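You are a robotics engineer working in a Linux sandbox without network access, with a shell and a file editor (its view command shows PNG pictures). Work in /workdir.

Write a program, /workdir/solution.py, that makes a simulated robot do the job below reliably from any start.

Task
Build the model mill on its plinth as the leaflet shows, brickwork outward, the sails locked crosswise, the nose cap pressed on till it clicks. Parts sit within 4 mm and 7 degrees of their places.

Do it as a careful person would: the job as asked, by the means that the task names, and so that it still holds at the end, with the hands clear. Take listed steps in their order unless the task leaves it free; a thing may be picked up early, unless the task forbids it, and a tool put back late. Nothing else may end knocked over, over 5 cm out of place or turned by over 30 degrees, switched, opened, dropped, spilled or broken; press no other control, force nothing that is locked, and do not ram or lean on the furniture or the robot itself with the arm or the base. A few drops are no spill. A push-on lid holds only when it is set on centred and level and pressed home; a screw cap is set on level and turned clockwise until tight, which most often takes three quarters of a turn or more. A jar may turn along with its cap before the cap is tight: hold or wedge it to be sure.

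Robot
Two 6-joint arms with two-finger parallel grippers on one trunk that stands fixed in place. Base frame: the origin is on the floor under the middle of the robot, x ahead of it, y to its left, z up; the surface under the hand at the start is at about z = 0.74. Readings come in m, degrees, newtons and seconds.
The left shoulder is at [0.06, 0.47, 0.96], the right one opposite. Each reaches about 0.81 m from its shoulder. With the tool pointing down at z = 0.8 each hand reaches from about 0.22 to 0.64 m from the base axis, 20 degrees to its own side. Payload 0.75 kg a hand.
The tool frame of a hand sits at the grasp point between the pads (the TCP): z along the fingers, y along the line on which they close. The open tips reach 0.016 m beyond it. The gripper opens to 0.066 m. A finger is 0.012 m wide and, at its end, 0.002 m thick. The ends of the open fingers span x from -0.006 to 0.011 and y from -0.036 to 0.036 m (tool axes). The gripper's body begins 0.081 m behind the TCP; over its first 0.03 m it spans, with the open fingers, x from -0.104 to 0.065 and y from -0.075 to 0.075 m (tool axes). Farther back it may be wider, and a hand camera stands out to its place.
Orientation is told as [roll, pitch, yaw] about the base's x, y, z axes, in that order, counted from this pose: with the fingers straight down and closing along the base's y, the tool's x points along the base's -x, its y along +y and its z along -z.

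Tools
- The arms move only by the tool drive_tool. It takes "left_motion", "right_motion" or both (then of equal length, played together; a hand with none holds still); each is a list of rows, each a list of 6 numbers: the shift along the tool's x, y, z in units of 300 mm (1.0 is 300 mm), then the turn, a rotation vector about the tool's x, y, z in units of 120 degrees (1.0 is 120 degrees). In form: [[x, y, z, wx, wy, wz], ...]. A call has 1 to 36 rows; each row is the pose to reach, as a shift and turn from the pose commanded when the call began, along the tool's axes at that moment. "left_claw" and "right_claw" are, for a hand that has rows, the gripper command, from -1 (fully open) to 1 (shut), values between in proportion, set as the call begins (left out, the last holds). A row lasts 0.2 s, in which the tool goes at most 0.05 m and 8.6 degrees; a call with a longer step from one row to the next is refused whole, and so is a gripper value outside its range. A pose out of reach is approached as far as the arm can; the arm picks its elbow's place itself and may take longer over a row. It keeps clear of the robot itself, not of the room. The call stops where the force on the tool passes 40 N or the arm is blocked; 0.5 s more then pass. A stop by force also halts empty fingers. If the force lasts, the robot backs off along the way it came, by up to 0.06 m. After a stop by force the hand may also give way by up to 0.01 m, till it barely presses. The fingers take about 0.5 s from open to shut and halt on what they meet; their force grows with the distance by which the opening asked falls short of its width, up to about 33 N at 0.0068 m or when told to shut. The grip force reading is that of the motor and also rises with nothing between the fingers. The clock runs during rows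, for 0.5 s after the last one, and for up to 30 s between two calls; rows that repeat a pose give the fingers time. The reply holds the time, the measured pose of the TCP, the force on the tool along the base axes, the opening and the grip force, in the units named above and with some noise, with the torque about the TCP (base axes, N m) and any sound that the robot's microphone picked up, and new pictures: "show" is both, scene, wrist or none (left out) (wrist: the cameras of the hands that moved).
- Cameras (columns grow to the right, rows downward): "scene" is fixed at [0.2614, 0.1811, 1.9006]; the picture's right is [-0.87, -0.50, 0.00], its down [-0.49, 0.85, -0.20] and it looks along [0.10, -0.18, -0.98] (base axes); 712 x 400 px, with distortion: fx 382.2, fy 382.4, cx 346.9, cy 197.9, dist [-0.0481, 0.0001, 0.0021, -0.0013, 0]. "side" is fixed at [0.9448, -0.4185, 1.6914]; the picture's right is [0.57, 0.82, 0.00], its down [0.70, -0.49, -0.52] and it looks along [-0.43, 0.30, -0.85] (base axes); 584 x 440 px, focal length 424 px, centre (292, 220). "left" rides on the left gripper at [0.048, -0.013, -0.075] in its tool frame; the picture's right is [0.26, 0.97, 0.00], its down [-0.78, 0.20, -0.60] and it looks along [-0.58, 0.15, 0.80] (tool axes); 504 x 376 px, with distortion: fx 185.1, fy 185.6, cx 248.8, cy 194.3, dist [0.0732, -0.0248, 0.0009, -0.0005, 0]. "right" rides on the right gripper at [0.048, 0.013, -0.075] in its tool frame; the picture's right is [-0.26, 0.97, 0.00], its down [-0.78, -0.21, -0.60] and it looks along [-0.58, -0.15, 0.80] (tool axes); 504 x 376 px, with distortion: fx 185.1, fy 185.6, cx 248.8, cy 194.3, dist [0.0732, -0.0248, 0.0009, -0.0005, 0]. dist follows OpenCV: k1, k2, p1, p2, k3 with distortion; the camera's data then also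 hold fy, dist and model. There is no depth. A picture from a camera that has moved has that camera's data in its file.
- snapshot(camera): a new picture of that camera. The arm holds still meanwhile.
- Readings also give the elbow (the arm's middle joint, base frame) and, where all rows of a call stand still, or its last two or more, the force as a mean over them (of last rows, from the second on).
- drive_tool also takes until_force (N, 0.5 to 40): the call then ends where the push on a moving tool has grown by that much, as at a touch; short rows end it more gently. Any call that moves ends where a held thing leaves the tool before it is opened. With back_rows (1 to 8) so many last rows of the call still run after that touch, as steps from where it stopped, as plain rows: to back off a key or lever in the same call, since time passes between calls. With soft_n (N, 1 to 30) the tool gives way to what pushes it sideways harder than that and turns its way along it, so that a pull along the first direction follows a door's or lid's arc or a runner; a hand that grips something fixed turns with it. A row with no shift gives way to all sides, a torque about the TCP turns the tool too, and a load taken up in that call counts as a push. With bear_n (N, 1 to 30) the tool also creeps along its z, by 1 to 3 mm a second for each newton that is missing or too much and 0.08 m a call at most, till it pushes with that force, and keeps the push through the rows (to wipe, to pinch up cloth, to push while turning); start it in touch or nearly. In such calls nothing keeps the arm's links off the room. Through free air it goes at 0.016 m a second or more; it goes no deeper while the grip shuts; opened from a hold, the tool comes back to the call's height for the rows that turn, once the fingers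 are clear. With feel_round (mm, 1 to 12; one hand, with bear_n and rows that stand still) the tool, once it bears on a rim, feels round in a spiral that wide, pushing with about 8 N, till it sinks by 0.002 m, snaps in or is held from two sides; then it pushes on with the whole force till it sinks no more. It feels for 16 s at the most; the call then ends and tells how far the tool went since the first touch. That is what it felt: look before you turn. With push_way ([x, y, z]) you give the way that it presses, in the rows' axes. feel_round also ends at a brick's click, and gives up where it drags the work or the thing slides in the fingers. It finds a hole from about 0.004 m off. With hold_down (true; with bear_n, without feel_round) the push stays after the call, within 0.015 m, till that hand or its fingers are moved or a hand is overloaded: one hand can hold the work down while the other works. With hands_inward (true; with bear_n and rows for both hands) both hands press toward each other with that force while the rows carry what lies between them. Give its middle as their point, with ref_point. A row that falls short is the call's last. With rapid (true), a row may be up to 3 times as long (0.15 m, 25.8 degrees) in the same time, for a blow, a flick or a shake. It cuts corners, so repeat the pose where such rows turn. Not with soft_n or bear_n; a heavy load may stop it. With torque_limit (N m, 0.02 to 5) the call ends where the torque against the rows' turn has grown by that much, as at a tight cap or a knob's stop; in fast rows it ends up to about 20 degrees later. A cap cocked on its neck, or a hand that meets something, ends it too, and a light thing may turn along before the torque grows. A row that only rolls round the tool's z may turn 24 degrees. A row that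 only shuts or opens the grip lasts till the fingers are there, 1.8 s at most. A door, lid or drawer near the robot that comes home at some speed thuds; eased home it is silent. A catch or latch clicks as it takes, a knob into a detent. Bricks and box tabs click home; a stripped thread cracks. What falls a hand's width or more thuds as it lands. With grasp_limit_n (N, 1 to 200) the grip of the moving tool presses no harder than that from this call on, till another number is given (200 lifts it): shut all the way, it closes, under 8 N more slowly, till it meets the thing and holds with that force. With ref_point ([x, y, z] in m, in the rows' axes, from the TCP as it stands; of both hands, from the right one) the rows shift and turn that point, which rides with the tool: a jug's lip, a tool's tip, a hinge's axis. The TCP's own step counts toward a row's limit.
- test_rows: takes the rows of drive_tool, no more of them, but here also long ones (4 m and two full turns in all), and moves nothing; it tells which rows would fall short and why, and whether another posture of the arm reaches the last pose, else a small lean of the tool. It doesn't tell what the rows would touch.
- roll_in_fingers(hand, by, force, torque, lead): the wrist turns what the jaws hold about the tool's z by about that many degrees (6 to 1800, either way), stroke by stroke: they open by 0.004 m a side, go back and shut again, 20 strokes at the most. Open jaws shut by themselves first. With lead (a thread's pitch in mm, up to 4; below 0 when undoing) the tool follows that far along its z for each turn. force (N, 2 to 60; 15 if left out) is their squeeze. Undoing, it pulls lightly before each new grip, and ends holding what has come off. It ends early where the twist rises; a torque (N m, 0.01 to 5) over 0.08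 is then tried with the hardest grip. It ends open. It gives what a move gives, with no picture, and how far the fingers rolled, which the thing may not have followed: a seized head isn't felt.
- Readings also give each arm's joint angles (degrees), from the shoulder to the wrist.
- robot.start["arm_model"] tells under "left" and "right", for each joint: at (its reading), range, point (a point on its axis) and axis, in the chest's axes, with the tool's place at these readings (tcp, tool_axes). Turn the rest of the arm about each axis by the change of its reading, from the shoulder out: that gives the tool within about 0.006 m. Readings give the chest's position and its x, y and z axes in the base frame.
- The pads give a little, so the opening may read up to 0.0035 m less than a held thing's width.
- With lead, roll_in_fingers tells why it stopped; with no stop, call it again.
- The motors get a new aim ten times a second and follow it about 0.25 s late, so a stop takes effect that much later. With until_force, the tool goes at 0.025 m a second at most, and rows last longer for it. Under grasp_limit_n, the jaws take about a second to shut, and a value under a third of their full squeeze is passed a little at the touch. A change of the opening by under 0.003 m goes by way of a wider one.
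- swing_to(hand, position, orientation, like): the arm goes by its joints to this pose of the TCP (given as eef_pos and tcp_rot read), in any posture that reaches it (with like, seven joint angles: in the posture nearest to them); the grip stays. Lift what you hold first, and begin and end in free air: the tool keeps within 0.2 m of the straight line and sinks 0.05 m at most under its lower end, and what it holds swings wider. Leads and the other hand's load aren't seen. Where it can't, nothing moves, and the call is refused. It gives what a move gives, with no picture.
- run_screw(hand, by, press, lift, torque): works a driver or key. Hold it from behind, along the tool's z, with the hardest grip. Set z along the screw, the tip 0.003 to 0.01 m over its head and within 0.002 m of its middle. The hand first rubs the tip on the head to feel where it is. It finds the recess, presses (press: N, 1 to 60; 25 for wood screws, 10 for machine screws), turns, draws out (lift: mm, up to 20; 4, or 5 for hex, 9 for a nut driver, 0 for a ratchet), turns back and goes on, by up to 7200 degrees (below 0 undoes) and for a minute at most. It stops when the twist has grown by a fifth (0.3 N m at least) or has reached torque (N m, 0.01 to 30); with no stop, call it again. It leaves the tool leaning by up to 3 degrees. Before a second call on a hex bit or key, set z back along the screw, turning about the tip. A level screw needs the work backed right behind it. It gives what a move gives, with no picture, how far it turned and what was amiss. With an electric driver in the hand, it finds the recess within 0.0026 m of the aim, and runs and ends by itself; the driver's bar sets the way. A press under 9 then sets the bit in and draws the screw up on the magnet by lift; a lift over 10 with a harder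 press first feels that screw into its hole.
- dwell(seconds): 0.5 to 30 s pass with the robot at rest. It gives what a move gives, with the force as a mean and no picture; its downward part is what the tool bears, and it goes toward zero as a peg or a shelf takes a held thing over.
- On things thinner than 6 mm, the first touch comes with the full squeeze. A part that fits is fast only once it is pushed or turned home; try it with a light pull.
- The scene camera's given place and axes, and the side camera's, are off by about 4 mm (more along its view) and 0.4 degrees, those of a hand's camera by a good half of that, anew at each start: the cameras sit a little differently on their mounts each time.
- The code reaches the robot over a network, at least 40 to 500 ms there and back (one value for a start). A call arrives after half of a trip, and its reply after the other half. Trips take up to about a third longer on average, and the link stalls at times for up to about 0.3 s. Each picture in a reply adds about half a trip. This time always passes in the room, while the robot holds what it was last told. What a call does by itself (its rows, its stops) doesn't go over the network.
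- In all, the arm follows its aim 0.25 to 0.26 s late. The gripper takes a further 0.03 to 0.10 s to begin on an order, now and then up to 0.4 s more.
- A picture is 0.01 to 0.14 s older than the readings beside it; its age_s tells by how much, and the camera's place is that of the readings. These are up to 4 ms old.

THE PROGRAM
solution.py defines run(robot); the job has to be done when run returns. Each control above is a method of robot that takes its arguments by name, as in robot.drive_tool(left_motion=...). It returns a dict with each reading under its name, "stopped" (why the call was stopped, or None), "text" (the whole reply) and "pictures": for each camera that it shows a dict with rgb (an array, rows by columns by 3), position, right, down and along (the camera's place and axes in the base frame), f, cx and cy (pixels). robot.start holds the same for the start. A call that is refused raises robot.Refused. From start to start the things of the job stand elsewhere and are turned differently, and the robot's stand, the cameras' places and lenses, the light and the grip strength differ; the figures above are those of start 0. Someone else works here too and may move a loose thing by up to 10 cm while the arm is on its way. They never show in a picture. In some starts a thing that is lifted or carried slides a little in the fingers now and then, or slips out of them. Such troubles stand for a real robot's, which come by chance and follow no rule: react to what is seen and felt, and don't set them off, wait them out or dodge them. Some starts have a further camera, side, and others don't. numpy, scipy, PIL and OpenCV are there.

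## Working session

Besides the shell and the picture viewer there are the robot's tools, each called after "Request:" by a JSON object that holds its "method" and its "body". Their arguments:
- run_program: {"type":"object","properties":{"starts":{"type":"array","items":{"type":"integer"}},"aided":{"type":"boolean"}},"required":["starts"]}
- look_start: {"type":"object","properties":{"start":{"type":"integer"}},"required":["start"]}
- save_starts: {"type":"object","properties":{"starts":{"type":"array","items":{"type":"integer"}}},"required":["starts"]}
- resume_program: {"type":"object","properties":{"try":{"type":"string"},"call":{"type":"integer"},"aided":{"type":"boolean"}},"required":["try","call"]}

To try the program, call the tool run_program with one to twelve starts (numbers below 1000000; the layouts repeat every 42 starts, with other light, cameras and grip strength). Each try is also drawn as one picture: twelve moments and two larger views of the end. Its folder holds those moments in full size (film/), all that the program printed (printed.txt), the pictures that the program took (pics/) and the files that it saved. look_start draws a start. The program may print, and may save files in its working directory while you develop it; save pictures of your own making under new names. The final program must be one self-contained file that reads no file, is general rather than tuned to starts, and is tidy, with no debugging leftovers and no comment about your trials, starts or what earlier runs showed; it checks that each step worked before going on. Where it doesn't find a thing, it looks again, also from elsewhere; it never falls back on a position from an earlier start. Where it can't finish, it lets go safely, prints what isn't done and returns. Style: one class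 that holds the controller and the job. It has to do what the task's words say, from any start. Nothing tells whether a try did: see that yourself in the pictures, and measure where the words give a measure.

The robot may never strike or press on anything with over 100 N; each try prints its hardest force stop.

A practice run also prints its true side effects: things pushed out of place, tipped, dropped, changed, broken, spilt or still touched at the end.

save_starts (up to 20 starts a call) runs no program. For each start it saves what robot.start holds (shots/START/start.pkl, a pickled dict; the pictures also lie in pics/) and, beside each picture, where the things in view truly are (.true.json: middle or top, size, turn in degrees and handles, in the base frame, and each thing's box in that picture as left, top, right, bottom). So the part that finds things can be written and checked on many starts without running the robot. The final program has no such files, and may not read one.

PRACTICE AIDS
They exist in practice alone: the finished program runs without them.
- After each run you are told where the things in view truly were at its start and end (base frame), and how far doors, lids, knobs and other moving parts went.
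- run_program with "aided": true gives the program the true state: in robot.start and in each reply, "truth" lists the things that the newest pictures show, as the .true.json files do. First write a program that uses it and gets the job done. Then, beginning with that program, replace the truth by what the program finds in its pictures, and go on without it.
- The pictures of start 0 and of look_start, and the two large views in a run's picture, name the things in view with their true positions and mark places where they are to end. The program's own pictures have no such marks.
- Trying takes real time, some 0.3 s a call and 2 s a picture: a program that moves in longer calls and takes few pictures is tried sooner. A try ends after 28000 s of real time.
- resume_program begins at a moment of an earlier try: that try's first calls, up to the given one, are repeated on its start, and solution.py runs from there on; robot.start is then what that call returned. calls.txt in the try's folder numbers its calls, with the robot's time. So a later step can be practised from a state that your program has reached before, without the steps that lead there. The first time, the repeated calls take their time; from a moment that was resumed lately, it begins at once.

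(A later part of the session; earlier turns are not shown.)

```bash
cd /workdir && cat src/h_plan.py
```

```text
    # ------------------------------------------------------------ planning

    def step_named(self, name):
        return next(step for step in self.steps if step.name == name)

    def seat(self, step):
        """Where the step's part belongs; the light sail goes crosswise to the dark one, however that has turned."""
        base = self.where(self.built[step.base]) if step.base in self.built else self.seat(self.step_named(step.base))
        seat = base @ step.seat
        if step.name == "light sail" and "dark sail" in self.built:
            return frames_of(seat[:3, 3], -self.built["dark sail"].value[:3, 0], seat[:3, 2])
        return seat

    def drawn_place(self, step):
        """Where the leaflet has the step's part, whatever play there is in the parts below."""
        return (self.plinth.value if step.base == "plinth" else self.drawn_place(self.step_named(step.base))) @ step.seat

    def depth_in(self, step, thing):
        """How far the thing has entered the step's seat; nought if it is elsewhere."""
        x, y, z = carry(inverse(self.seat(step)), self.middle(thing)) - thing.model.centre
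        return max(thing.model.entry - z, 0) * (np.hypot(x, y) < 6 * MM and z > -5 * MM)

    def threaded(self, thing):
        """Whether the thing stays on the shaft by itself."""
        if "head" not in self.built:
            return False
        x, y, z = carry(inverse(self.built["head"].value) @ self.where(thing), thing.model.balance) - SHAFT_TIP
        return np.hypot(y, z) < 6 * MM and (3 * MM < x < 60 * MM or self.clicked and thing is self.parts[-1])

    def open_steps(self, thing):
        """The steps whose seats are ready for the thing."""
        return [step for step in self.steps if step.model is thing.model and step.base in self.built and step.name not in self.built]

    def way_out(self, thing):
        """The shift that frees a part from where it lies, or from a seat in which it sits amiss.
        Nothing is drawn off the shaft, for the mill would come along."""
        for step in self.open_steps(thing):
            if self.depth_in(step, thing):
                return self.seat(step)[:3, 2] * (self.depth_in(step, thing) + HOVER) * (not self.threaded(thing))
        return Z * LIFT

    def reach_costs(self, arm, thing, tools, widths, way):
        """The cost of having the hand on the thing at these poses, with room to back off and to shift the given way."""
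        postures = self.postures(arm, np.array([tools, tools @ pose(-Z * STANDOFF), shifted(tools, way / 2), shifted(tools, way)]))
        costs = posture_cost(postures).max(0) + 0.4 * (1 + tools[..., 2, 2]) + 0.2 * np.abs(postures[0, ..., 3])
        fine = np.isfinite(costs) & (np.ptp(postures, axis=0).max(-1) < 50 * DEG)
        costs[~fine] = np.inf
        costs += self.failures * self.random.random(costs.shape)
        if fine.any():
            balls = self.arm_balls(arm, postures[:, fine], opening(np.broadcast_to(widths, fine.shape)[fine]))
            costs[fine] += crowding(self.clearance(balls[..., None, :], [thing], 24 * MM), balls).max(0)
        return costs

    def seating_costs(self, arm, step, thing, tools, widths):
        seat = self.seat(step)
        return self.reach_costs(arm, thing, seat @ thing.model.likenesses[:, None] @ tools, widths, seat[:3, 2] * (thing.model.entry + HOVER))

    def costs_to_go(self, step, thing, changes, parking=False):
        """For each arm and grasp, the cost of seating the thing with at most so many changes of grasp."""
        model, grasps = thing.model, grasps_of(thing.model)
        costs = np.array([self.seating_costs(arm, step, thing, grasps.tools, grasps.widths).min(0) for arm in self.arms])
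        costs += grasps.costs
        if changes and grasps.passing is None:
            grasps.passing = np.array([passing_costs(model, *grasp).min(0) for grasp in zip(grasps.tools, grasps.widths)])
            grasps.down, grasps.up = (next(laying_costs(model, grasps.tools, grasps.widths, down)) for down in (True, False))
        for _ in range(changes):
            by_laying = (grasps.down.min(1) + (grasps.up.min(1) + costs.min(0)).min(1, keepdims=True)).min(0)
            costs = np.minimum(np.minimum(costs, by_laying), (grasps.passing + costs[::-1, None]).min(2))
        return np.array([by_laying] * 2) if parking else costs

    def cheapest_pick(self, things, to_go):
        """The best way to take up one of the like things: cost, thing, arm and grasp (tool's pose, width, slant)."""
        likenesses, grasps = things[0].model.likenesses, grasps_of(things[0].model)
        best = np.inf, None, None, None
        for (how, extras), thing, (arm, more) in itertools.product(zip(MAKESHIFTS, grasps.extras), things, zip(self.arms, to_go)):
            costs = extras + grasps.costs + more
            worth = costs < best[0]
            if worth.any():
                tools, widths = makeshift(likenesses[:, None] @ grasps.tools, grasps.widths, *how)[:, worth], grasps.widths[worth]
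                costs = costs[worth] + self.reach_costs(arm, thing, self.where(thing) @ tools, widths, self.way_out(thing))
                index = np.unravel_index(costs.argmin(), costs.shape)
                if costs[index] < best[0]:
                    best = costs[index], thing, arm, (tools[index], widths[index[1]], how[0])
        return best

    def choose_pick(self, step, things, parking=False):
        best = (np.inf,) if parking else self.cheapest_pick(things, self.costs_to_go(step, things[0], 0))
        if best[0] > PASSING + 2:
            best = self.cheapest_pick(things, self.costs_to_go(step, things[0], 3, parking))
        if best[1] is None:
            raise Trouble(f"no grasp was found for the {step.name}")
        self.plan_cost = best[0], 0  # DEV
        return best[1:]

    @contextlib.contextmanager
    def with_mill_before(self, step, without=()):
        """Plans as if the mill stood as it will when the step's turn comes, and the given things were gone."""
        room, gone = self.room, [thing for thing in without if thing.known]
        self.room = room + [(earlier.model, self.seat(earlier)) for earlier in self.steps[:self.steps.index(step)]]
        for thing in gone:
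            thing.known = False
        try:
            yield
        finally:
            self.room = room
            for thing in gone:
                thing.known = True

    def gets_hemmed_in(self, step, thing):
        """Whether the growing mill will make it hard to take the thing from where it lies."""
        earlier = self.parts[:self.steps.index(step)]
        with self.with_mill_before(step, earlier):
            later = self.cheapest_pick([thing], (0, 0))[0]
        with self.with_mill_before(self.steps[0], earlier):
            return later > 6 and later > self.cheapest_pick([thing], (0, 0))[0] + 4

    def free_spots(self, thing):
        """Places on the mat with room for the thing, the nearer ones first."""
        reach = MAT_HALF - thing.model.radius - 15 * MM
        spots = carry(self.mat.value, level_grid(*zip(-reach, reach), 15 * MM).reshape(-1, 3))
        patch = level_grid(*[span(2 * thing.model.radius + 20 * MM)] * 2, 8 * MM).reshape(-1, 3) + Z * 6 * MM
        patch = patch[np.linalg.norm(patch, axis=1) < thing.model.radius + 12 * MM]
        spots = spots[self.clearance(np.insert(spots[:, None] + patch, 3, 0, 2), [thing]) > 5 * MM]
        chosen = []
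        for spot in spots[np.argsort(np.linalg.norm(spots[:, :2] - [0.3, 0], axis=1))]:
            if all(np.linalg.norm(spot - other) > 50 * MM for other in chosen):
                chosen.append(spot)
        return np.reshape(chosen[:20], (-1, 3))

    def cheapest_change(self, thing, costs, leaving, taking, way):
        """The best of the poses at which one grasp leaves the thing and one of those priced in `costs` takes it:
        cost, pose, and the new grasp."""
        giver, grasps, best = thing.holder, grasps_of(thing.model), (np.inf, None, None)
        giving = self.reach_costs(giver, thing, leaving @ inverse(thing.value), giver.width, way)
        leaving, taking, giving = leaving[giving < 6], taking[giving < 6], giving[giving < 6]
        for index in zip(*np.unravel_index(np.argsort(costs, None)[:30 * bool(len(giving))], costs.shape)):
            if costs[index] + giving.min() + 1.5 < best[0]:
                tool, width = thing.model.likenesses[index[1]] @ grasps.tools[index[2]], grasps.widths[index[2]]
                both = costs[index] + giving + self.reach_costs(self.arms[index[0]], thing, taking @ tool, width, way)
                if both.min() < best[0]:
                    best = both.min(), leaving[both.argmin()], (tool, width, 0)
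        return best

    def choose_change(self, step, thing, parking=False):
        """How to get a better grasp on a held thing: the cost, its pose for the change, and the other hand's
        grasp on it there, or None if it is to be laid down."""
        model, grasps, giver = thing.model, grasps_of(thing.model), thing.holder
        held, to_go = inverse(thing.value), self.costs_to_go(step, thing, 2)[:, None]
        passing, best = passing_costs(model, held, giver.width) + to_go, (np.inf, None, None)
        passing[self.arms.index(giver)] = np.inf
        if np.isfinite(passing.min()) and not parking:
            frames = centred_at(model, carry(self.mat.value, MEETING_PLACES), Rotation.random(400, 0).as_matrix())
            best = self.cheapest_change(thing, passing, frames, frames, 0 * Z)
        downs, ups = laying_costs(model, held[None], giver.width, True)
        laying = [down.min() + up + grasps.costs + to_go for down, up in zip(downs, grasps.up)]
        for k in np.argsort([costs.min() for costs in laying]):
            if laying[k].min() < best[0]:
                likeness, spots, rest = downs[k].argmin(), self.free_spots(thing), model.rests[k]
                flat, tilted = (rest @ tilt @ model.likenesses[likeness, :3, :3]
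                                for tilt in (np.eye(3), turn_onto(ups[k, likeness, 0], rest[2])))
                hand = (hand_at(shifted(held, -model.centre), opening(giver.width)) @ np.r_[tilted[2], -1]).min()
                low, high = (-((model.corners - model.centre) @ turn[2]).min() for turn in (flat, tilted))
                high = np.clip(MM - hand, high, high + LET_FALL + 2 * MM)
                leaving = centred_at(model, spots + Z * high, spins(24)[:, :3, :3] @ tilted)
                taking = centred_at(model, spots + Z * (low + 2 * MM), spins(24)[:, :3, :3] @ flat)
                cost, frame, _ = self.cheapest_change(thing, laying[k], leaving, taking, Z * LIFT)
                best = min(best, (cost, frame, None), key=lambda choice: choice[0])
        return best
```

```bash
cd /workdir && cat src/d_arm.py
```

```text
# ---------------------------------------------------------------- arms

LINKS = np.array([[0, 0, 0], [0, 0, 0], [0.05955, 0, 0.3], [0, 0, 0.3], [0, 0, 0], [0, 0, 0.1998]])
JOINT_AXES = (2, 1, 1, 2, 1, 2)
LOWEST, HIGHEST = np.array([[-150, -29, 22, -166, 17, -166], [150, 70.3, 168, 166, 120, 166]]) * DEG
FARTHEST_AIM = np.array([174, 69.8, 176, 174, 125, 174]) * DEG
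PINCH = np.array([3.5, 0, 13]) * MM
POINTING_DOWN = np.diag([-1.0, 1.0, -1.0])
WIDEST, EMPTY_GAP, FULL_SQUEEZE = 66 * MM, 0.7 * MM, 200
DROOP = np.array([0, 0.165, 0.184, 0.7, 0.35, 4]) * DEG  # for each N m of the arm's own weight
GIVE = np.array([1.1, 0.18, 0.2, 0.65, 1.2, 4]) * DEG  # for each N m of a push
JOINT_ERRORS = np.array([0.7, 0.5, 0.6, 3, 1.6, 2.8]) * DEG  # how far the readings may be off
PLAY = spread(0.35, 0.08)
EFFORT = np.array([0.3, 0.3, 0.2, 0.25, 0.25, 0.25])
# Balls along the arm: shares of the shoulder's, elbow's and wrist's places, and radius.
LIMBS = np.array([[0, k / 5, 1 - k / 5, 0.05] for k in (1, 2, 3, 4)] + [[0, 1, 0, 0.07], [0.3, 0.7, 0, 0.06]])


def joint_frames(shoulder, joints):
    """The frames after each joint, the last being the tool's; joints may hold many postures."""
    frame, frames = pose(shoulder), []
    for link, axis, angle in zip(LINKS, JOINT_AXES, np.moveaxis(joints, -1, 0)):
        a, b = (axis + 1) % 3, (axis + 2) % 3
        step = np.tile(pose(link), np.shape(angle) + (1, 1))
        step[..., a, a] = step[..., b, b] = np.cos(angle)
        step[..., b, a], step[..., a, b] = np.sin(angle), -np.sin(angle)
        frame = frame @ step
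        frames.append(frame)
    return frames


def joints_for(shoulder, tools):
    """Joint angles for tool poses, elbow up; not a number where they are out of reach."""
    upper, lower, bend = np.linalg.norm(LINKS[2]), LINKS[3, 2], np.arctan2(LINKS[2, 0], LINKS[2, 2])
    x, y, z = np.moveaxis(tools[..., :3, 3] - LINKS[5, 2] * tools[..., :3, 2] - shoulder, -1, 0)
    reach, slope = np.sqrt(x * x + y * y + z * z), np.arctan2(np.hypot(x, y), z)
    reach = reach - np.clip(reach - upper - lower + 1e-6, 0, 2 * MM)
    with np.errstate(invalid="ignore"):
        first = slope - np.arccos((upper ** 2 + reach ** 2 - lower ** 2) / (2 * upper * reach)) - bend
        second = slope + np.arccos((lower ** 2 + reach ** 2 - upper ** 2) / (2 * lower * reach))
    outward = unit(np.stack([x, y, 0 * z], -1))
    forearm = frames_of(0 * outward, np.cross(Z, outward), outward * np.sin(second)[..., None] + Z * np.cos(second)[..., None])
    wrist = np.swapaxes(forearm[..., :3, :3], -1, -2) @ tools[..., :3, :3]
    return np.stack([np.arctan2(y, x), first, second - first, np.arctan2(wrist[..., 1, 2], wrist[..., 0, 2]),
                     np.arccos(np.clip(wrist[..., 2, 2], -1, 1)), np.arctan2(wrist[..., 2, 1], -wrist[..., 2, 0])], -1)


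def posture_cost(joints):
    """Nothing for an easy posture, more toward the ends of the joints' ranges, infinite beyond them."""
    room = np.minimum(joints - LOWEST, HIGHEST - joints)
    cost = (np.maximum(1 - room / (np.array([10, 7, 20, 12, 12, 12]) * DEG), 0) ** 2).sum(-1) * 3
    return np.where((room > 0).all(-1), cost, np.inf)


def tool_rates(frames):
    """The tool's twist, in its own axes, for a turn of each joint."""
    back = inverse(frames[-1])
    return np.stack([adjoint(back @ frame)[:, 3 + axis] for frame, axis in zip(frames, JOINT_AXES)], 1)


def weight_torques(frames):
    masses = ((1, 0.79, (0.01, 0, 0.2)), (2, 0.32, (0, 0, 0.1)), (3, 0.41, (0, 0, -0.05)),
              (4, 0.12, (0, 0, 0.047)), (5, 0.6, (-0.015, 0, -0.085)))
    torques = np.zeros(6)
    for link, mass, centre in masses:
        for joint in range(link + 1):
            lever, axis = carry(frames[link], np.array(centre)) - frames[joint][:3, 3], frames[joint][:3, JOINT_AXES[joint]]
            torques[joint] += 9.81 * mass * (lever[0] * axis[1] - lever[1] * axis[0])
    return torques


def finger_outline(side, gap=0.0):
    """Solids and marks of one finger, in the tool's axes."""
    def inner(x, z):
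        return x, side * (gap / MM / 2 - 0.2 + 7.3 * (14.7 - z) / 72), z

    def slab(*corners):
        return np.array([point for x, z, thick in corners for point in (inner(x, z), (x, side * (gap / MM / 2 + thick), z))])

    blade = slab((-1.1, 15.9, 1.4), (9, 15.9, 1.4), (20.2, -41.3, 27.1), (-19.9, -54.3, 21.9), (-27.5, -58.3, 21.9), (12, -58.3, 22))
    knuckle = slab(*[(18.9 + x, z - 49.8, 25.9) for x, z, _ in circle(17.6, 0)])
    carriage = slab(*[(x, z, 32) for x in (-18.3, 19.4) for z in (-58.3, -70.3)])
    window = np.array([inner(*at) for at in ((-16.7, -55.3), (2.8, -1.8), (11, -43), (20.2, -52.9), (19.1, -55.3))])
    return [blade, knuckle, carriage], [(window, -Y * side)]


def jaws_model():
    (solids, marks), (more_solids, more_marks) = (finger_outline(side, WIDEST) for side in (1, -1))
    return fixture(solids + more_solids, marks + more_marks, pitch=0.7)


def hand_balls():
    """Balls that wrap a shut hand with some room to spare, and the way each moves as the fingers open."""
    balls = []
    for depth, side in itertools.product((1.2, 3.8, 7, 11, 16, 22, 29, 38, 49, 62), (-1, 1)):
        radius = 0.9 + 0.16 * depth
        for x in np.linspace(radius - 1.1 - 0.34 * depth, 9 - radius + 0.26 * depth, 4 if depth < 20 else 3):
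            balls.append((x, side * (0.1 * depth + radius), 16 - depth, radius + 0.8 + 0.08 * depth, side / 2 / MM))
    balls += [(0, y, -89, 33, 0) for y in (-42, -14, 14, 42)] + [(*corner, 21, 0) for corner in box(22, 124, (-97, -80))]
    balls += [(x, side * x / 3.7, z, radius, 0) for x, z, radius in ((52.6, -81.4, 17.5), (32, -85, 13)) for side in (-1, 1)]
    balls += [(-90, 0, -122, 42, 0), (-55, 0, -122, 40, 0), (0, 0, -125, 50, 0), (-5, 0, -165, 50, 0), (-5, 0, -200, 54, 0)]
    balls = np.array(balls) * MM
    return balls[:, :4], np.outer(balls[:, 4], [0, 1, 0, 0])


SHUT_HAND, HAND_OPENING = hand_balls()


def hand_at(tools, gap, load=np.zeros((0, 4))):
    """The balls of a hand and of what it holds, for one or many tool poses and openings."""
    balls = np.vstack([SHUT_HAND, load]) + np.multiply.outer(gap, np.vstack([HAND_OPENING, 0 * load]))
    centres = carry_each(tools, balls[..., :3])
    return np.concatenate([centres, np.broadcast_to(balls[..., 3:], centres.shape[:-1] + (1,))], -1)


def least_gap(balls, others):
    """The least distance between each set of balls and one other set."""
    centres, points = balls[..., :3].astype(np.float32), others[:, :3].astype(np.float32)
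    squares = (centres ** 2).sum(-1)[..., None] - 2 * centres @ points.T + (points ** 2).sum(-1)
    return ((np.sqrt(np.maximum(squares, 0)) - others[:, 3].astype(np.float32)).min(-1) - balls[..., 3]).min(-1)


# ---------------------------------------------------------------- grasps

STANDOFF, LIFT = 35 * MM, 30 * MM
# A part that is hard to get at is taken askew or by the very tips: the slant, and how much less deep.
MAKESHIFTS = np.array([(slant * DEG, less * MM) for less in (0, 2, 4.5) for slant in (0, -9, 9, -18, 18, -27, 27, -36, 36)])
THIN = 7 * MM
LET_FALL = 4 * MM  # a part that is laid down may be let go this far up, if the fingertips are in the way
MEETING_PLACES = np.array([(-110, y, z) for y in (-110, -40, 30) for z in (100, 160)]) * MM  # over the mat
PASSING, LAYING = 5.0, 4.0  # costs of handing a part over, and of laying it down or taking it up again


def opening(width):
    return np.minimum(width + 13 * MM, WIDEST)


def crowding(gaps, balls):
    """The cost of the gaps that a set of balls leaves to its surroundings; grazing them is a last resort."""
    costs, grazing = 2 * np.maximum(1 - gaps / (0.3 * balls[..., 3] + 3 * MM), 0) ** 2, -gaps.min(-1) / MM
    return np.where(grazing < 3.5, costs.max(-1) + 0.1 * costs.sum(-1) + (grazing > 0.9) * (10 + 8 * grazing), np.inf)


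def makeshift(tools, widths, slant, less):
    """Grasps with the line of closing slanted, and so much deeper that both fingers still reach."""
    tools = tools @ pose(PINCH, X * slant) @ pose(-PINCH)
    return shifted(tools, tools[..., :3, 2] * (widths * abs(np.sin(slant)) / 2 - less)[:, None])


def straddles(model, tools, widths):
    balls = np.hstack([hand_at(tools @ place(z=-back), widths) for back in (-1, 15)])
    return gaps_to(model, np.eye(4), balls.reshape(-1, 4), 5 * MM).reshape(len(tools), -1).min(1)


def tools_for(grips, pitch):
    """The tool's poses all round each grip's line of closing, with their widths and costs."""
    found = []
    for (point, line, width, cost), side in itertools.product(grips, (1, -1)):
        ways = rotation(np.outer(np.arange(0, 360, pitch) * DEG, line)) @ (Y if line[2] else Z)
        found += [(tool @ pose(-PINCH), width * MM, cost) for tool in frames_of(np.array(point) * MM, line * side, ways)]
    return map(np.array, zip(*found))


def grasps_of(model):
    """The ways to hold a part: the tool's poses in the part's axes, with their widths and costs."""
    if model.grasps is None:
        tools, widths, costs = tools_for(model.grips, model.grip_pitch)
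        fine = np.minimum(straddles(model, tools, widths), straddles(model, tools, opening(widths))) > -1.3 * MM
        tools, widths, costs = tools[fine], widths[fine], costs[fine]
        rooms = np.array([straddles(model, makeshift(tools, widths, *how), opening(widths)) for how in MAKESHIFTS])
        x, _, z = carry_each(np.linalg.inv(tools), model.points).T
        bites = 17 * MM - np.where(np.abs(x - PINCH[0]) < 9 * MM, z, PINCH[2]).min(0) - MAKESHIFTS[:, 1:]
        twisting = 1 + (widths < THIN) * np.maximum(bites / (9 * MM), 1.2)  # a thin part held askew jams in its holder
        extras = (twisting * MAKESHIFTS[:, :1] / (14 * DEG)) ** 2 + (MAKESHIFTS[:, 1:] / (1.2 * MM)) ** 2
        extras += (np.maximum(7 * MM - bites, 0) / MM) ** 2
        extras[(rooms < np.minimum(rooms[0] - 0.3 * MM, MM)) | (bites < 3 * MM)] = np.inf
        model.grasps = Record(tools=tools, widths=widths, costs=costs, extras=extras, passing=None)
    return model.grasps


def passing_costs(model, tool, width):
    """The cost of handing a part, held so, to each grasp of the other hand, for each likeness."""
    grasps = grasps_of(model)
    takers = inverse(tool) @ model.likenesses[:, None] @ grasps.tools
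    spacing = np.linalg.norm(carry_each(takers, PINCH[None])[..., 0, :] - PINCH, axis=-1) + np.abs(grasps.widths - width) / 2
    worth = (takers[..., 2, 2] < 0.4) & (spacing > 14 * MM)
    costs = np.full(worth.shape, np.inf)
    widths = np.broadcast_to(grasps.widths, worth.shape)[worth]
    gaps = least_gap(hand_at(takers[worth], widths + 6 * MM), hand_at(np.eye(4), width + 6 * MM))
    costs[worth] = np.where(gaps > 4 * MM, PASSING + 5 * np.maximum(1 - gaps / (20 * MM), 0) ** 2, np.inf)
    return costs + grasps.costs


def laying_costs(model, tools, widths, letting_go):
    """The cost of laying a part down, or taking it up, for each way it can rest, each likeness and each grasp;
    and which way is up then in the part's axes, for a part may be let go at a tilt from which it falls back."""
    def height(ups):
        return -(ups @ (model.corners - model.balance).T).min(-1)

    tools = model.likenesses[:, None] @ tools
    balls, backward = hand_at(shifted(tools, -model.balance), opening(widths)), -tools[..., :3, 2]
    tilts = np.arange(0, 71 if letting_go else 21, 10)[:, None, None, None] * DEG
    lowest, results = height(np.array(model.rests)[:, 2]).min(), []
    for rest in model.rests:
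        up, wobbly = rest[2], height(unit(circle(1, 1)) @ rest).min() < height(rest[2])
        ups = unit(up * np.cos(tilts) + unit(backward - up * (backward @ up)[..., None]) * np.sin(tilts))
        heights = height(ups)
        falls_back = np.logical_and.accumulate(np.diff(heights, axis=0) > 0)[1:] | (tilts[:-2, ..., 0] == 0)
        gaps = np.sum(balls[..., :3] * ups[..., None, :], -1) - balls[..., 3] + heights[..., None] + 2 * MM
        costs = LAYING + (heights - heights[0]) / (5 * MM) + 1 - np.sum(backward * ups, -1)
        costs += crowding(gaps + LET_FALL * letting_go, balls) + letting_go * (heights[0] / lowest - 1 + 7 * wobbly)
        costs = np.where(falls_back, costs[:-2], np.inf)
        results.append((costs.min(0), np.take_along_axis(ups, costs.argmin(0)[None, ..., None], 0)[0]))
    return map(np.array, zip(*results))
```

```bash
cd /workdir && cat src/i_handling.py
```

```text
    # ------------------------------------------------------------ handling

    def relabel(self, thing, likeness):
        """Takes a like-looking turn of the thing for its pose."""
        self.redefine(thing, thing.value @ likeness, adjoint(inverse(likeness)) @ self.rates(thing))

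    def relabel_for(self, step, thing):
        """Takes the like-looking turn that is nearest to the step's seat."""
        seat, frame = self.seat(step), self.where(thing)
        self.relabel(thing, min(thing.model.likenesses, key=lambda likeness: apart(seat, frame @ likeness)[1]))

    def make_room(self, arm, tools):
        """Sends the other arm home if it is near where this one is to work; gives the balls of that space."""
        other = self.other(arm)
        space = self.arm_balls(arm, self.postures(arm, np.array(tools)), WIDEST, self.load_balls(arm)).reshape(-1, 4)
        if not least_gap(self.arm_balls(other, other.joints, other.gap), space) > 20 * MM:
            self.go_home(other)
        return space

    def inspect(self, thing):
        """Looks at a loose part from two sides and works out anew how it lies; its holders and seats are the likeliest."""
        spot, views, seen_from = self.middle(thing), [], np.zeros(3)
        distances = np.array([0.06, 0.1, 0.15]) + thing.model.radius
        painted = thing.value[:3, :3] @ thing.model.patches[0][0][1] if thing.model.patches else np.zeros(3)

        def dislike(ways):
            return 8 * (ways[:, 2] - 0.75) ** 2 + 6 * (ways @ seen_from) ** 2 - 2 * np.abs(ways @ painted)

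        for arm in sorted(self.arms * 2, key=lambda arm: np.linalg.norm(arm.shoulder - spot)):
            if len(views) < 2 and self.face(arm, spot, distances, dislike):
                views.append(self.look(arm.camera))
                seen_from = unit(views[-1].pose[:3, 3] - spot)
        if views:
            homes = [self.mat.value @ holder for holder in thing.holders] + [self.seat(step) for step in self.open_steps(thing)]
            homes = [home for home in homes if np.linalg.norm(carry(home, thing.model.centre) - spot) < 20 * MM]
            choices = [(score + 0.1, frame) for score, frame in (self.judge(thing, home, spread(1, 1.5), views) for home in homes)]
            choices += [self.judge(thing, thing.value, spread(2, 4), views), self.identify(thing, spot, views)]
            score, frame = max(choices, key=lambda choice: choice[0])
            self.inspected = score, views, thing.value  # DEV
            rejections = sum(np.linalg.norm(spot - old) < 15 * MM for old in thing.false_spots)
            if score < SURE + 0.05 - 0.06 * min(rejections + 2 * self.threaded(thing), 2):
                thing.known = False
                thing.false_spots.append(spot)
                raise Trouble(f"the {thing.name} is not where it was seen")
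            self.put(thing, frame, spread(1.5, 2))
            self.study_again(views, thing)

    def locate(self, thing):
        """Makes sure where a loose part is and how it lies; if it is not where it was seen, it is searched for."""
        for _ in range(3):
            if not thing.known:
                self.search(thing)
            with contextlib.suppress(Trouble):
                return self.inspect(thing)
        raise Trouble(f"the {thing.name} was not found")

    def close_on(self, arm, thing, tool, width, squeeze=FULL_SQUEEZE):
        """Brings the open hand onto a thing, guided by its camera, and closes it."""
        def goal(back):
            return self.where(thing) @ tool @ pose(-Z * back)

        arm.width = width
        self.set_gap(arm, opening(width))
        self.travel(arm, self.postures(arm, goal(STANDOFF)))
        arm.way_back, planned = arm.tool, goal(0)
        for back, within in ((STANDOFF / 2, 2 * MM), (0, 2 * MM), (0, 1.2 * MM)):
            score = self.look(arm.camera, thing).scores.get(thing, 1)
            if back and score < SURE - 0.05 or apart(planned, goal(0))[0] > 8 * MM:
                thing.doubts += 1
                raise Trouble(f"the {thing.name} is not where the hand is")
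            self.settle(arm, goal(back), within)
        self.set_gap(arm, 0, grasp_limit_n=squeeze)
        self.gripped = arm.gap  # DEV
        if not max(width - 5 * MM, EMPTY_GAP) < arm.gap < width + 8 * MM:
            thing.doubts += 1
            raise Trouble(f"the fingers missed the {thing.name}")

    def take(self, arm, thing, grasp):
        """Takes a thing from where it lies, or from the other hand."""
        tool, width, slant = grasp
        giver, way_out = thing.holder, self.way_out(thing)
        if not giver:
            self.make_room(arm, [thing.value @ tool @ pose(-Z * back) for back in (0, STANDOFF)])
        may_jam = slant and width < THIN and self.in_holder(thing)
        self.close_on(arm, thing, tool, width, 5 + 2 * self.failures if may_jam else FULL_SQUEEZE)
        self.hand_to(thing, arm)
        arm.way_back = None
        if giver:
            self.let_go(giver)
        else:
            self.draw_out(arm, way_out, may_jam)
        if may_jam:
            self.set_gap(arm, 0, grasp_limit_n=FULL_SQUEEZE)
        self.take_stock(arm, slant)

    def draw_out(self, arm, way, may_jam):
        """Frees the held thing. If it does not follow a light pull, it is worked loose, or failing that let go."""
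        start, thing = arm.tool, arm.load
        for vigour in (0, 0.7, 1, 1)[bool(may_jam):] if self.in_holder(thing) else ():
            lengths = np.linspace((arm.tool - start)[2, 3] + MM, 14 * MM, 3 + int(24 * vigour))
            self.rub(arm, np.array([shifted(start, Z * length) for length in lengths]), Z, vigour, pull=2.5 * Z * vigour)
            self.say("  drawn", vigour, (arm.tool - start)[:3, 3] / MM)  # DEV
            if (arm.tool - start)[2, 3] > 11.5 * MM:
                break
        else:
            if self.in_holder(thing):
                self.let_go(arm)
                raise Trouble(f"the {thing.name} sticks in its holder")
        self.glide(arm, shifted(start, way), 6 * MM)
        self.unsettle_mat(0.7)

    def take_stock(self, arm, slant):
        """Finds how the thing sits in the fingers, which centre it and may have turned it square."""
        thing, view = arm.load, self.snapshot(arm.camera)
        self.unsettle(thing, spread(1.2, np.array([2 + abs(slant) / DEG / 4, 3, 2])) / SLIDING)
        if slant:
            pivot = pose(PINCH - Z * arm.width * abs(np.sin(slant)) / 2)
            guesses = [pivot @ pose(turn=X * slant * share) @ inverse(pivot) @ thing.value for share in (0, 0.5, 1)]
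            thing.value = max(guesses, key=lambda guess: self.judge(thing, arm.tool @ guess, spread(2, 4), [view])[0])
        self.study(view, thing)

    def let_go(self, arm):
        """Eases off, opens the fingers and draws the hand back."""
        self.follow(arm, [arm.joints])
        if arm.load:
            self.hand_to(arm.load, None)
        arm.way_back = arm.tool @ pose(-Z * STANDOFF)
        self.back_off(arm)

    def back_off(self, arm):
        """Goes back the way the hand came, as far as that is within reach."""
        if not arm.load:
            self.set_gap(arm, opening(arm.width))
        twist, arm.way_back = twist_between(arm.tool, arm.way_back), None
        postures = self.postures(arm, np.array([nudged(arm.tool, twist * share) for share in np.linspace(0, 1, 6)[1:]]))
        self.follow(arm, [*postures[np.isfinite(postures).all(1)]] or [arm.joints])

    def look_on(self, arm, point, dislike, size, space=None):
        """Turns the camera of a free hand on what the other hand holds, or is about to seat."""
        self.set_gap(arm, WIDEST)
        return self.face(arm, point, np.array([0.07, 0.1, 0.15]) + min(size, 50 * MM), dislike, space)

    @staticmethod
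    def off_broadside(thing, ways):
        """The cost of looking at a held thing from these directions rather than at its broad side."""
        return 8 * (ways[:, 2] - 0.4) ** 2 - 4 * np.abs(ways @ thing.holder.tool[:3, 1])

    def change_grasp(self, thing, frame, taking):
        """Hands the thing over at the given pose, or else lays it down there."""
        arm = thing.holder
        goal = frame @ inverse(thing.value)
        self.go_home(self.other(arm))
        self.travel(arm, self.postures(arm, goal if taking else shifted(goal, Z * LIFT)))
        self.look(arm.camera, thing)
        if taking:
            if self.look_on(self.other(arm), self.middle(thing), lambda ways: self.off_broadside(thing, ways), thing.model.radius):
                self.unsettle(thing, SLACKS[1])
                self.look(self.other(arm).camera, thing)
            self.take(self.other(arm), thing, taking)
        else:
            arm.way_back = arm.tool
            self.glide(arm, frame @ inverse(thing.value), 6 * MM)
            self.let_go(arm)
            self.put(thing, come_to_rest(thing.model, frame, lambda points: self.ground(points, thing)), spread(3, 5))

    def in_holder(self, thing):
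        return any(np.linalg.norm(carry(self.mat.value @ holder, thing.model.centre) - self.middle(thing)) < 5 * MM for holder in thing.holders)

    def loose_parts(self, step):
        return [thing for thing in self.parts if thing.model is step.model and thing not in self.built.values()]

    def pick_up(self, step, parking=False):
        """Takes up one of the parts that suit the step, a stray one first."""
        things = self.loose_parts(step)
        for thing in things:
            if thing.doubts or not (thing.known and self.in_holder(thing)):
                self.locate(thing)
        thing, arm, grasp = self.choose_pick(step, [thing for thing in things if not self.in_holder(thing)] or things, parking)
        self.take(arm, thing, grasp)
        return thing

    def fetch(self, step):
        """Gets the step's part into a hand that can seat it; a grasp with which that has failed counts for less."""
        for _ in range(8):
            thing = self.arms[0].load or self.arms[1].load or self.pick_up(step)
            arm = thing.holder
            if self.threaded(thing):
                self.relabel_for(step, thing)
                return thing
            costs = self.seating_costs(arm, step, thing, inverse(thing.value)[None], arm.width) + 4 * arm.wear
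            change = self.choose_change(step, thing) if costs.min() > PASSING + 2 else (np.inf,)
            if change[0] + 1 < costs.min():
                self.change_grasp(thing, *change[1:])
            elif np.isfinite(costs.min()):
                self.relabel(thing, inverse(step.model.likenesses[costs.argmin()]))
                return thing
            else:
                break
        raise Trouble(f"the {step.name} cannot be seated as it is held")

    def park(self, thing):
        """Lays a held part down where it can be had when its turn comes."""
        step = self.steps[self.parts.index(thing)]
        with self.with_mill_before(step):
            _, frame, _ = self.choose_change(step, thing, parking=True)
        if frame is None:
            raise Trouble(f"there is no room for the {thing.name}")
        self.change_grasp(thing, frame, None)

    def look_ahead(self, step):
        """Checks on the loose parts that the pictures cast doubt on, and moves those that the mill would hem in."""
        for arm in self.arms:
            if arm.load and arm.load.model is step.model:
                return
            if arm.load:
                self.park(arm.load)
        for later, thing in zip(self.steps, self.parts):
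            if thing.known and thing not in self.built.values() and thing.doubts > 2:
                self.locate(thing)
            if thing.known and thing.moves_left and self.steps.index(later) > self.steps.index(step):
                if not self.gets_hemmed_in(later, thing):
                    thing.moves_left = 0
                elif self.cheapest_pick([thing], self.costs_to_go(later, thing, 3, parking=True))[1]:
                    thing.moves_left -= 1
                    self.park(self.pick_up(later, parking=True))
```

```bash
cd /workdir && cat src/j_job.py src/z_end.py
```

```text
    # ------------------------------------------------------------ seating a part

    @staticmethod
    def on_shaft(step):
        return step.seat[2, 2] < 0.5

    def misfit(self, step, thing):
        """The twist from the seat to the part; a turn about the shaft counts for the light sail alone."""
        seat, frame = self.seat(step), self.where(thing)
        if self.on_shaft(step) and step.name != "light sail":
            frame = pose(frame[:3, 3], turn_onto(seat[:3, 2], frame[:3, 2]) @ seat[:3, :3])
        return twist_between(seat, frame)

    def sits(self, step, thing):
        """Whether the part is seen in its place; on the shaft it has more play."""
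        self.relabel_for(step, thing)
        allowed = spread(4.2, 10) if self.on_shaft(step) else spread(3.5, 6.5)
        fast = self.clicked or step is not self.steps[-1]
        return fast and np.linalg.norm((self.misfit(step, thing) / allowed).reshape(2, 3), axis=1).max() < 1

    def take_aim(self, work):
        """Notes where the seat is and how the part is held. A part on the shaft may be rocking the mill,
        so the seat then stays where it was, and only its turn is renewed."""
        seat, thing = self.seat(work.step), work.thing
        if self.threaded(thing):
            turned_like = seat if work.step.name == "light sail" else self.where(thing)
            seat = frames_of(work.seat[:3, 3], turned_like[:3, 1], work.seat[:3, 2])
        work.seat, work.grip = seat, inverse(thing.value)

    @staticmethod
    def seating(work, height):
        """The tool's pose that holds the part so far before its seat."""
        return work.seat @ pose(Z * height) @ work.aside @ work.grip

    def post_watcher(self, work, space):
        """Sets the other hand's camera across the working hand's line of sight, and elsewhere than at the last attempt."""
        watcher, thing, threading = self.other(work.arm), work.thing, self.on_shaft(work.step)
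        point = carry(self.built["head"].value, SHAFT_TIP + 15 * MM * X) if threading else carry(work.seat, Z * thing.model.entry)
        own, last = (unit(self.where(arm.camera)[:3, 3] - point) for arm in (work.arm, watcher))

        def dislike(ways):
            across = 2 * (ways[:, 2] - 0.3) ** 2 + 10 * (ways @ work.seat[:3, 2] + 0.35) ** 2 + 10 * (ways @ own) ** 4
            return (across if threading else self.off_broadside(thing, ways)) + 4 * (work.arm.wear > 1) * (ways @ last) ** 4

        if self.look_on(watcher, point, dislike, max(thing.model.radius, 25 * MM * threading), space):
            work.cameras.append(watcher.camera)

    def watch(self, work, cameras, touched=1.0):
        """Looks at the part and at what it is to sit on, which may have been rocked; tells whether it was seen.
        If the part seems to have slid in the fingers, their own camera has the last word."""
        thing, before = work.thing, work.thing.value
        bases = [self.built[work.step.base]] + [self.built["dark sail"] for _ in range(work.step.name == "light sail")]
        for part in self.built.values():
            self.unsettle(part, spread(0.25, 0.35) * touched * (1 + 3 * (part.freedom is THREADED)))
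        self.unsettle(thing, spread(0.5, 1.2))
        views = [self.look(camera, *bases, thing) for camera in cameras]
        if thing.holder and cameras[-1] is not work.arm.camera and apart(thing.value, before)[0] > 2.5 * MM:
            self.unsettle(thing, spread(0.5, 1.2))
            views.append(self.look(work.arm.camera, *bases, thing))
        return max(view.scores.get(thing, 0) for view in views) > SURE

    def gauge(self, work):
        """The part's misfit after a push, as seen from the side; on the shaft it takes both cameras."""
        self.watch(work, work.cameras[::-1][:1 + self.on_shaft(work.step)], 2)
        self.report("saw", work)  # DEV
        return self.misfit(work.step, work.thing)

    def push(self, work, start, end, vigour=0):
        """Moves the part from one height to the other, rubbing it to and fro so that it slips in.
        The arm yields outward as it presses, so it aims a little inward, and learns from its misses."""
        arm, threading, count = work.arm, self.on_shaft(work.step), 3 + int(abs(start - end) / (4 * MM) + 27 * vigour)
        _, outward, axis = frames_of(0 * Z, work.seat[:3, 3] - arm.shoulder, work.seat[:3, 2])[:3, :3].T
        tools = np.array([self.seating(work, height) for height in np.linspace(start, end, count)])
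        self.rub(arm, shifted(tools, work.lead - 0.8 * MM * outward * max(vigour, threading)), axis, vigour)
        self.report(f"pushed {vigour}", work)  # DEV
        miss, gain = carry(tools[-1], PINCH) - carry(arm.tool, PINCH), 0.35 * (not vigour) if threading else 0.25 * vigour
        work.lead = np.clip(work.lead + gain * (miss - axis * (miss @ axis)), -1.5 * MM, 1.5 * MM)

    def line_up(self, work, gate):
        """Holds the part just before the gate, after a look at it there."""
        self.settle(work.arm, self.seating(work, gate.height + 5 * MM), 2.5 * MM)
        self.watch(work, work.cameras)
        self.take_aim(work)
        self.settle(work.arm, self.seating(work, gate.height + 2.5 * MM), 0.8 * MM, work.seat[:3, 2])
        self.report("lined", work)  # DEV

    def pass_gate(self, work, gate):
        """Lines the part up and tries it lightly, each time a little differently, until it goes in."""
        for attempt, vigour in zip(range(8), itertools.cycle(gate.vigours)):
            work.aside = nudged(np.eye(4), self.random.normal(0, attempt * spread(0.06 * (X + Y), 0.07 * Z)))
            self.line_up(work, gate)
            aim = gate.height - gate.depth
            self.push(work, aim + 2.5 * MM if vigour else gate.height + MM, aim, vigour)
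            misfit = self.gauge(work)
            if 1.2 * MM < gate.height - misfit[2] < THROUGH:
                self.push(work, aim, aim - 3 * MM, 0.4 * vigour)
                misfit = self.gauge(work)
            level = self.on_shaft(work.step) or abs(misfit[4]) < 4 * DEG
            if gate.height - misfit[2] > THROUGH and np.linalg.norm(misfit[:2]) < 3.5 * MM and level:
                work.aside, work.lead = nudged(np.eye(4), twist_between(np.eye(4), work.aside) / 2), work.lead / 2
                return
        raise Trouble(f"the {work.step.name} does not go in")

    def press_home(self, work):
        """Slides the part on, stretch by stretch; where it sticks, the hand eases off and then rubs it on.
        On the shaft it gives up sooner, since a part that sticks there takes the tower along."""
        height, stalls, threading = self.misfit(work.step, work.thing)[2], 0, self.on_shaft(work.step)
        for _ in range(14):
            stretch = (10 if threading else 14) * MM / (1 + bool(stalls))
            self.push(work, height - MM, max(height - stretch, -(2 + stalls) * MM), 0.2 * stalls)
            height, before = self.gauge(work)[2], height
            if height < (2 + 0.5 * stalls) * MM:
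                return
            stalls = (stalls + 1) * (height > before - 3 * MM)
            if stalls:
                self.settle(work.arm, self.seating(work, height + MM), MM)
            if stalls > (2 if threading else 4):
                break
        raise Trouble(f"the {work.step.name} does not go home")

    def square_up(self, arm, step, thing):
        """Turns and shifts a part of the tower, within its play, toward where the leaflet has it."""
        frame, start, most = self.where(thing), arm.tool, spread(1.5 * (X + Y), 15 * Z)
        twist = np.clip(twist_between(frame, self.drawn_place(step)), -most, most)
        if np.abs(twist / spread(1.4, 1.2)).max() > 1:
            self.glide(arm, nudged(frame, twist) @ inverse(frame) @ start)
        for part in self.with_riders(thing) if not thing.holder else ():
            part.value = arm.tool @ inverse(start) @ part.value

    def brace(self, arm):
        """Takes hold of the head."""
        head, other = self.built["head"], self.other(arm)
        tools, widths, costs = tools_for(BRACES, 10)
        slants = np.array([0, -9, 9, -18, 18]) * DEG
        tools = np.array([makeshift(tools, widths, slant, (costs == 0) * widths * abs(np.sin(slant)) / 2) for slant in slants])
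        costs = costs + self.reach_costs(arm, head, head.value @ tools, widths, 0 * Z) + (slants[:, None] / (3 * DEG)) ** 2
        fine = np.isfinite(costs)
        if fine.any():
            balls = self.arm_balls(arm, self.postures(arm, head.value @ tools[fine]), WIDEST)
            costs[fine] += 99 * (least_gap(balls, self.arm_balls(other, other.joints, other.gap)) < 5 * MM)
        self.brace_costs = costs  # DEV
        if not costs.min() < 99:
            raise Trouble("the head cannot be held")
        best = np.unravel_index(costs.argmin(), costs.shape)
        self.close_on(arm, head, tools[best], widths[best[1]])

    def squeeze(self, arms, tools, before, after):
        """Has the hands push against each other, going from one force and common shift to the next."""
        motions = {}
        for arm, tool, sign in zip(arms, tools, (1, -1)):
            leverage = sign * tool[:3, :3] @ tool_rates(joint_frames(0, arm.joints))[:3]
            aims = [self.aim_for(arm, self.postures(arm, shifted(tool, shift)), np.tanh(force @ leverage / 0.15) * (sign > 0), sign * force)
                    for force, shift in [before + (after - before) * share for share in (0.3, 0.6, 0.9, 1, 1, 1)]]
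            if not np.isfinite(aims).all():
                raise Trouble(f"the {arm.name} arm does not reach that far")
            motions[arm] = aims
        rows = {f"{arm.name}_motion": [(twist_between(arm.commanded, aim) / spread(300, 120)).tolist() for aim in aims]
                for arm, aims in motions.items()}
        reply = self.robot.drive_tool(**rows)
        for arm in arms:
            arm.commanded = motions[arm][-1]
        self.check_move(reply, arms)

    def click(self, work):
        """Presses the cap on, harder and harder until it clicks, while the other hand takes up the push.
        If nothing is heard, a light pull shows whether it is fast."""
        arm, helper = work.arm, self.other(work.arm)
        self.settle(arm, self.seating(work, self.misfit(work.step, work.thing)[2]), MM)
        self.brace(helper)
        tools, state = [arm.tool, helper.tool], np.zeros((2, 3))
        line = unit(carry(tools[1], PINCH) - carry(tools[0], PINCH))
        for force in (2, 4, 6, 8, 10, 12, 14, 17, 20, 23, 26):
            state, before = np.array([line * force, state[1] - 0.8 * (helper.tool - tools[1])[:3, 3]]), state
            self.squeeze([arm, helper], tools, before, state)
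            self.report(f"squeeze {force} {state[1] / MM}", work)  # DEV
            if self.clicked or apart(inverse(tools[1]) @ tools[0], inverse(helper.tool) @ arm.tool)[0] > 14 * MM:
                break
        self.squeeze([arm, helper], tools, state, state / 2)
        self.squeeze([arm, helper], tools, state / 2, state * 0)
        self.report("squeeze 0", work)  # DEV
        if not self.clicked:
            self.glide(arm, self.seating(work, 14 * MM), 4 * MM)
            self.clicked = self.gauge(work)[2] < 3 * MM
            if not self.clicked:
                raise Trouble("the nose cap did not click")
        self.let_go(arm)
        self.watch(work, work.cameras[:1], 2)
        self.square_up(helper, self.step_named("head"), self.built["head"])
        self.let_go(helper)

    def fit(self, step, thing):
        """Seats a held part while the other hand's camera looks on from the side."""
        arm, model = thing.holder, thing.model
        work = Record(step=step, thing=thing, arm=arm, cameras=[arm.camera], seat=self.seat(step), aside=np.eye(4), lead=0 * Z)
        self.take_aim(work)
        arm.wear, self.clicked = arm.wear + 1, self.clicked and self.threaded(thing)
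        hover, home = (self.seating(work, height) for height in (model.entry + HOVER, 0))
        space = self.make_room(arm, [hover, home, home @ pose(-Z * STANDOFF)])
        if not self.depth_in(step, thing):
            self.travel(arm, self.postures(arm, hover))
        arm.way_back = hover
        self.post_watcher(work, space)
        self.unsettle(thing, SLACKS[1] / 2)
        self.watch(work, work.cameras[::-1])
        self.take_aim(work)
        for gate in model.gates:
            if gate.height - self.misfit(step, thing)[2] < THROUGH:
                self.pass_gate(work, gate)
        if step is self.steps[-1]:
            self.click(work)
        else:
            self.press_home(work)
            if any(later.base == step.name for later in self.steps):
                self.square_up(arm, step, thing)
            self.let_go(arm)
        self.unsettle(thing, spread(1, 1 + 2 * self.on_shaft(step)))
        seen = self.watch(work, work.cameras, 2)
        self.report("left", work)  # DEV
        if not (seen and self.sits(step, thing)):
            raise Trouble(f"the {step.name} does not sit in its place")

    # ------------------------------------------------------------ the job

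    def recover(self, trouble):
        """Draws the hands back from whatever they were at, an empty one first."""
        print(f"Trying again: {trouble}.")
        self.unsettle_mat(3)
        for part in self.built.values():
            self.unsettle(part, spread(0.4, 0.8))
        for arm in sorted(self.arms, key=lambda arm: bool(arm.load)):
            with contextlib.suppress(Trouble, self.robot.Refused):
                if arm.load and self.threaded(arm.load):
                    self.let_go(arm)
                elif arm.way_back is not None:
                    self.back_off(arm)

    def attempt(self, action, tries):
        for self.failures in range(tries):
            try:
                action()
                return True
            except (Trouble, self.robot.Refused, ValueError, cv2.error) as trouble:
                self.recover(trouble)
        return False

    def left_in_seat(self, step):
        """The part that an earlier attempt left in the step's seat, if a new look shows that it sits well."""
        for thing in self.loose_parts(step):
            if thing.known and not thing.holder and self.depth_in(step, thing):
                self.inspect(thing)
                if self.sits(step, thing):
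                    return thing
        return None

    def add(self, step):
        thing = self.left_in_seat(step)
        if not thing:
            self.look_ahead(step)
            thing = self.fetch(step)
            self.fit(step, thing)
        self.built[step.name] = thing
        thing.base, thing.freedom = self.built[step.base], THREADED if self.on_shaft(step) else 1

    def withdraw(self):
        """Lays down what is still held and takes the hands away."""
        for arm in self.arms:
            if arm.load:
                self.attempt(lambda: arm.load and self.park(arm.load), 3)
        for arm in self.arms:
            self.attempt(lambda: self.go_home(arm), 3)

    def build(self):
        if self.attempt(self.survey, 3):
            for step in self.steps:
                if not self.attempt(lambda: self.add(step), 10):
                    break
        self.withdraw()
        missing = [step.name for step in self.steps if step.name not in self.built]
        print(f"Not done: {', '.join(missing)}." if missing else "The mill is built.")


def run(robot):
    MillBuilder(robot).build()
```

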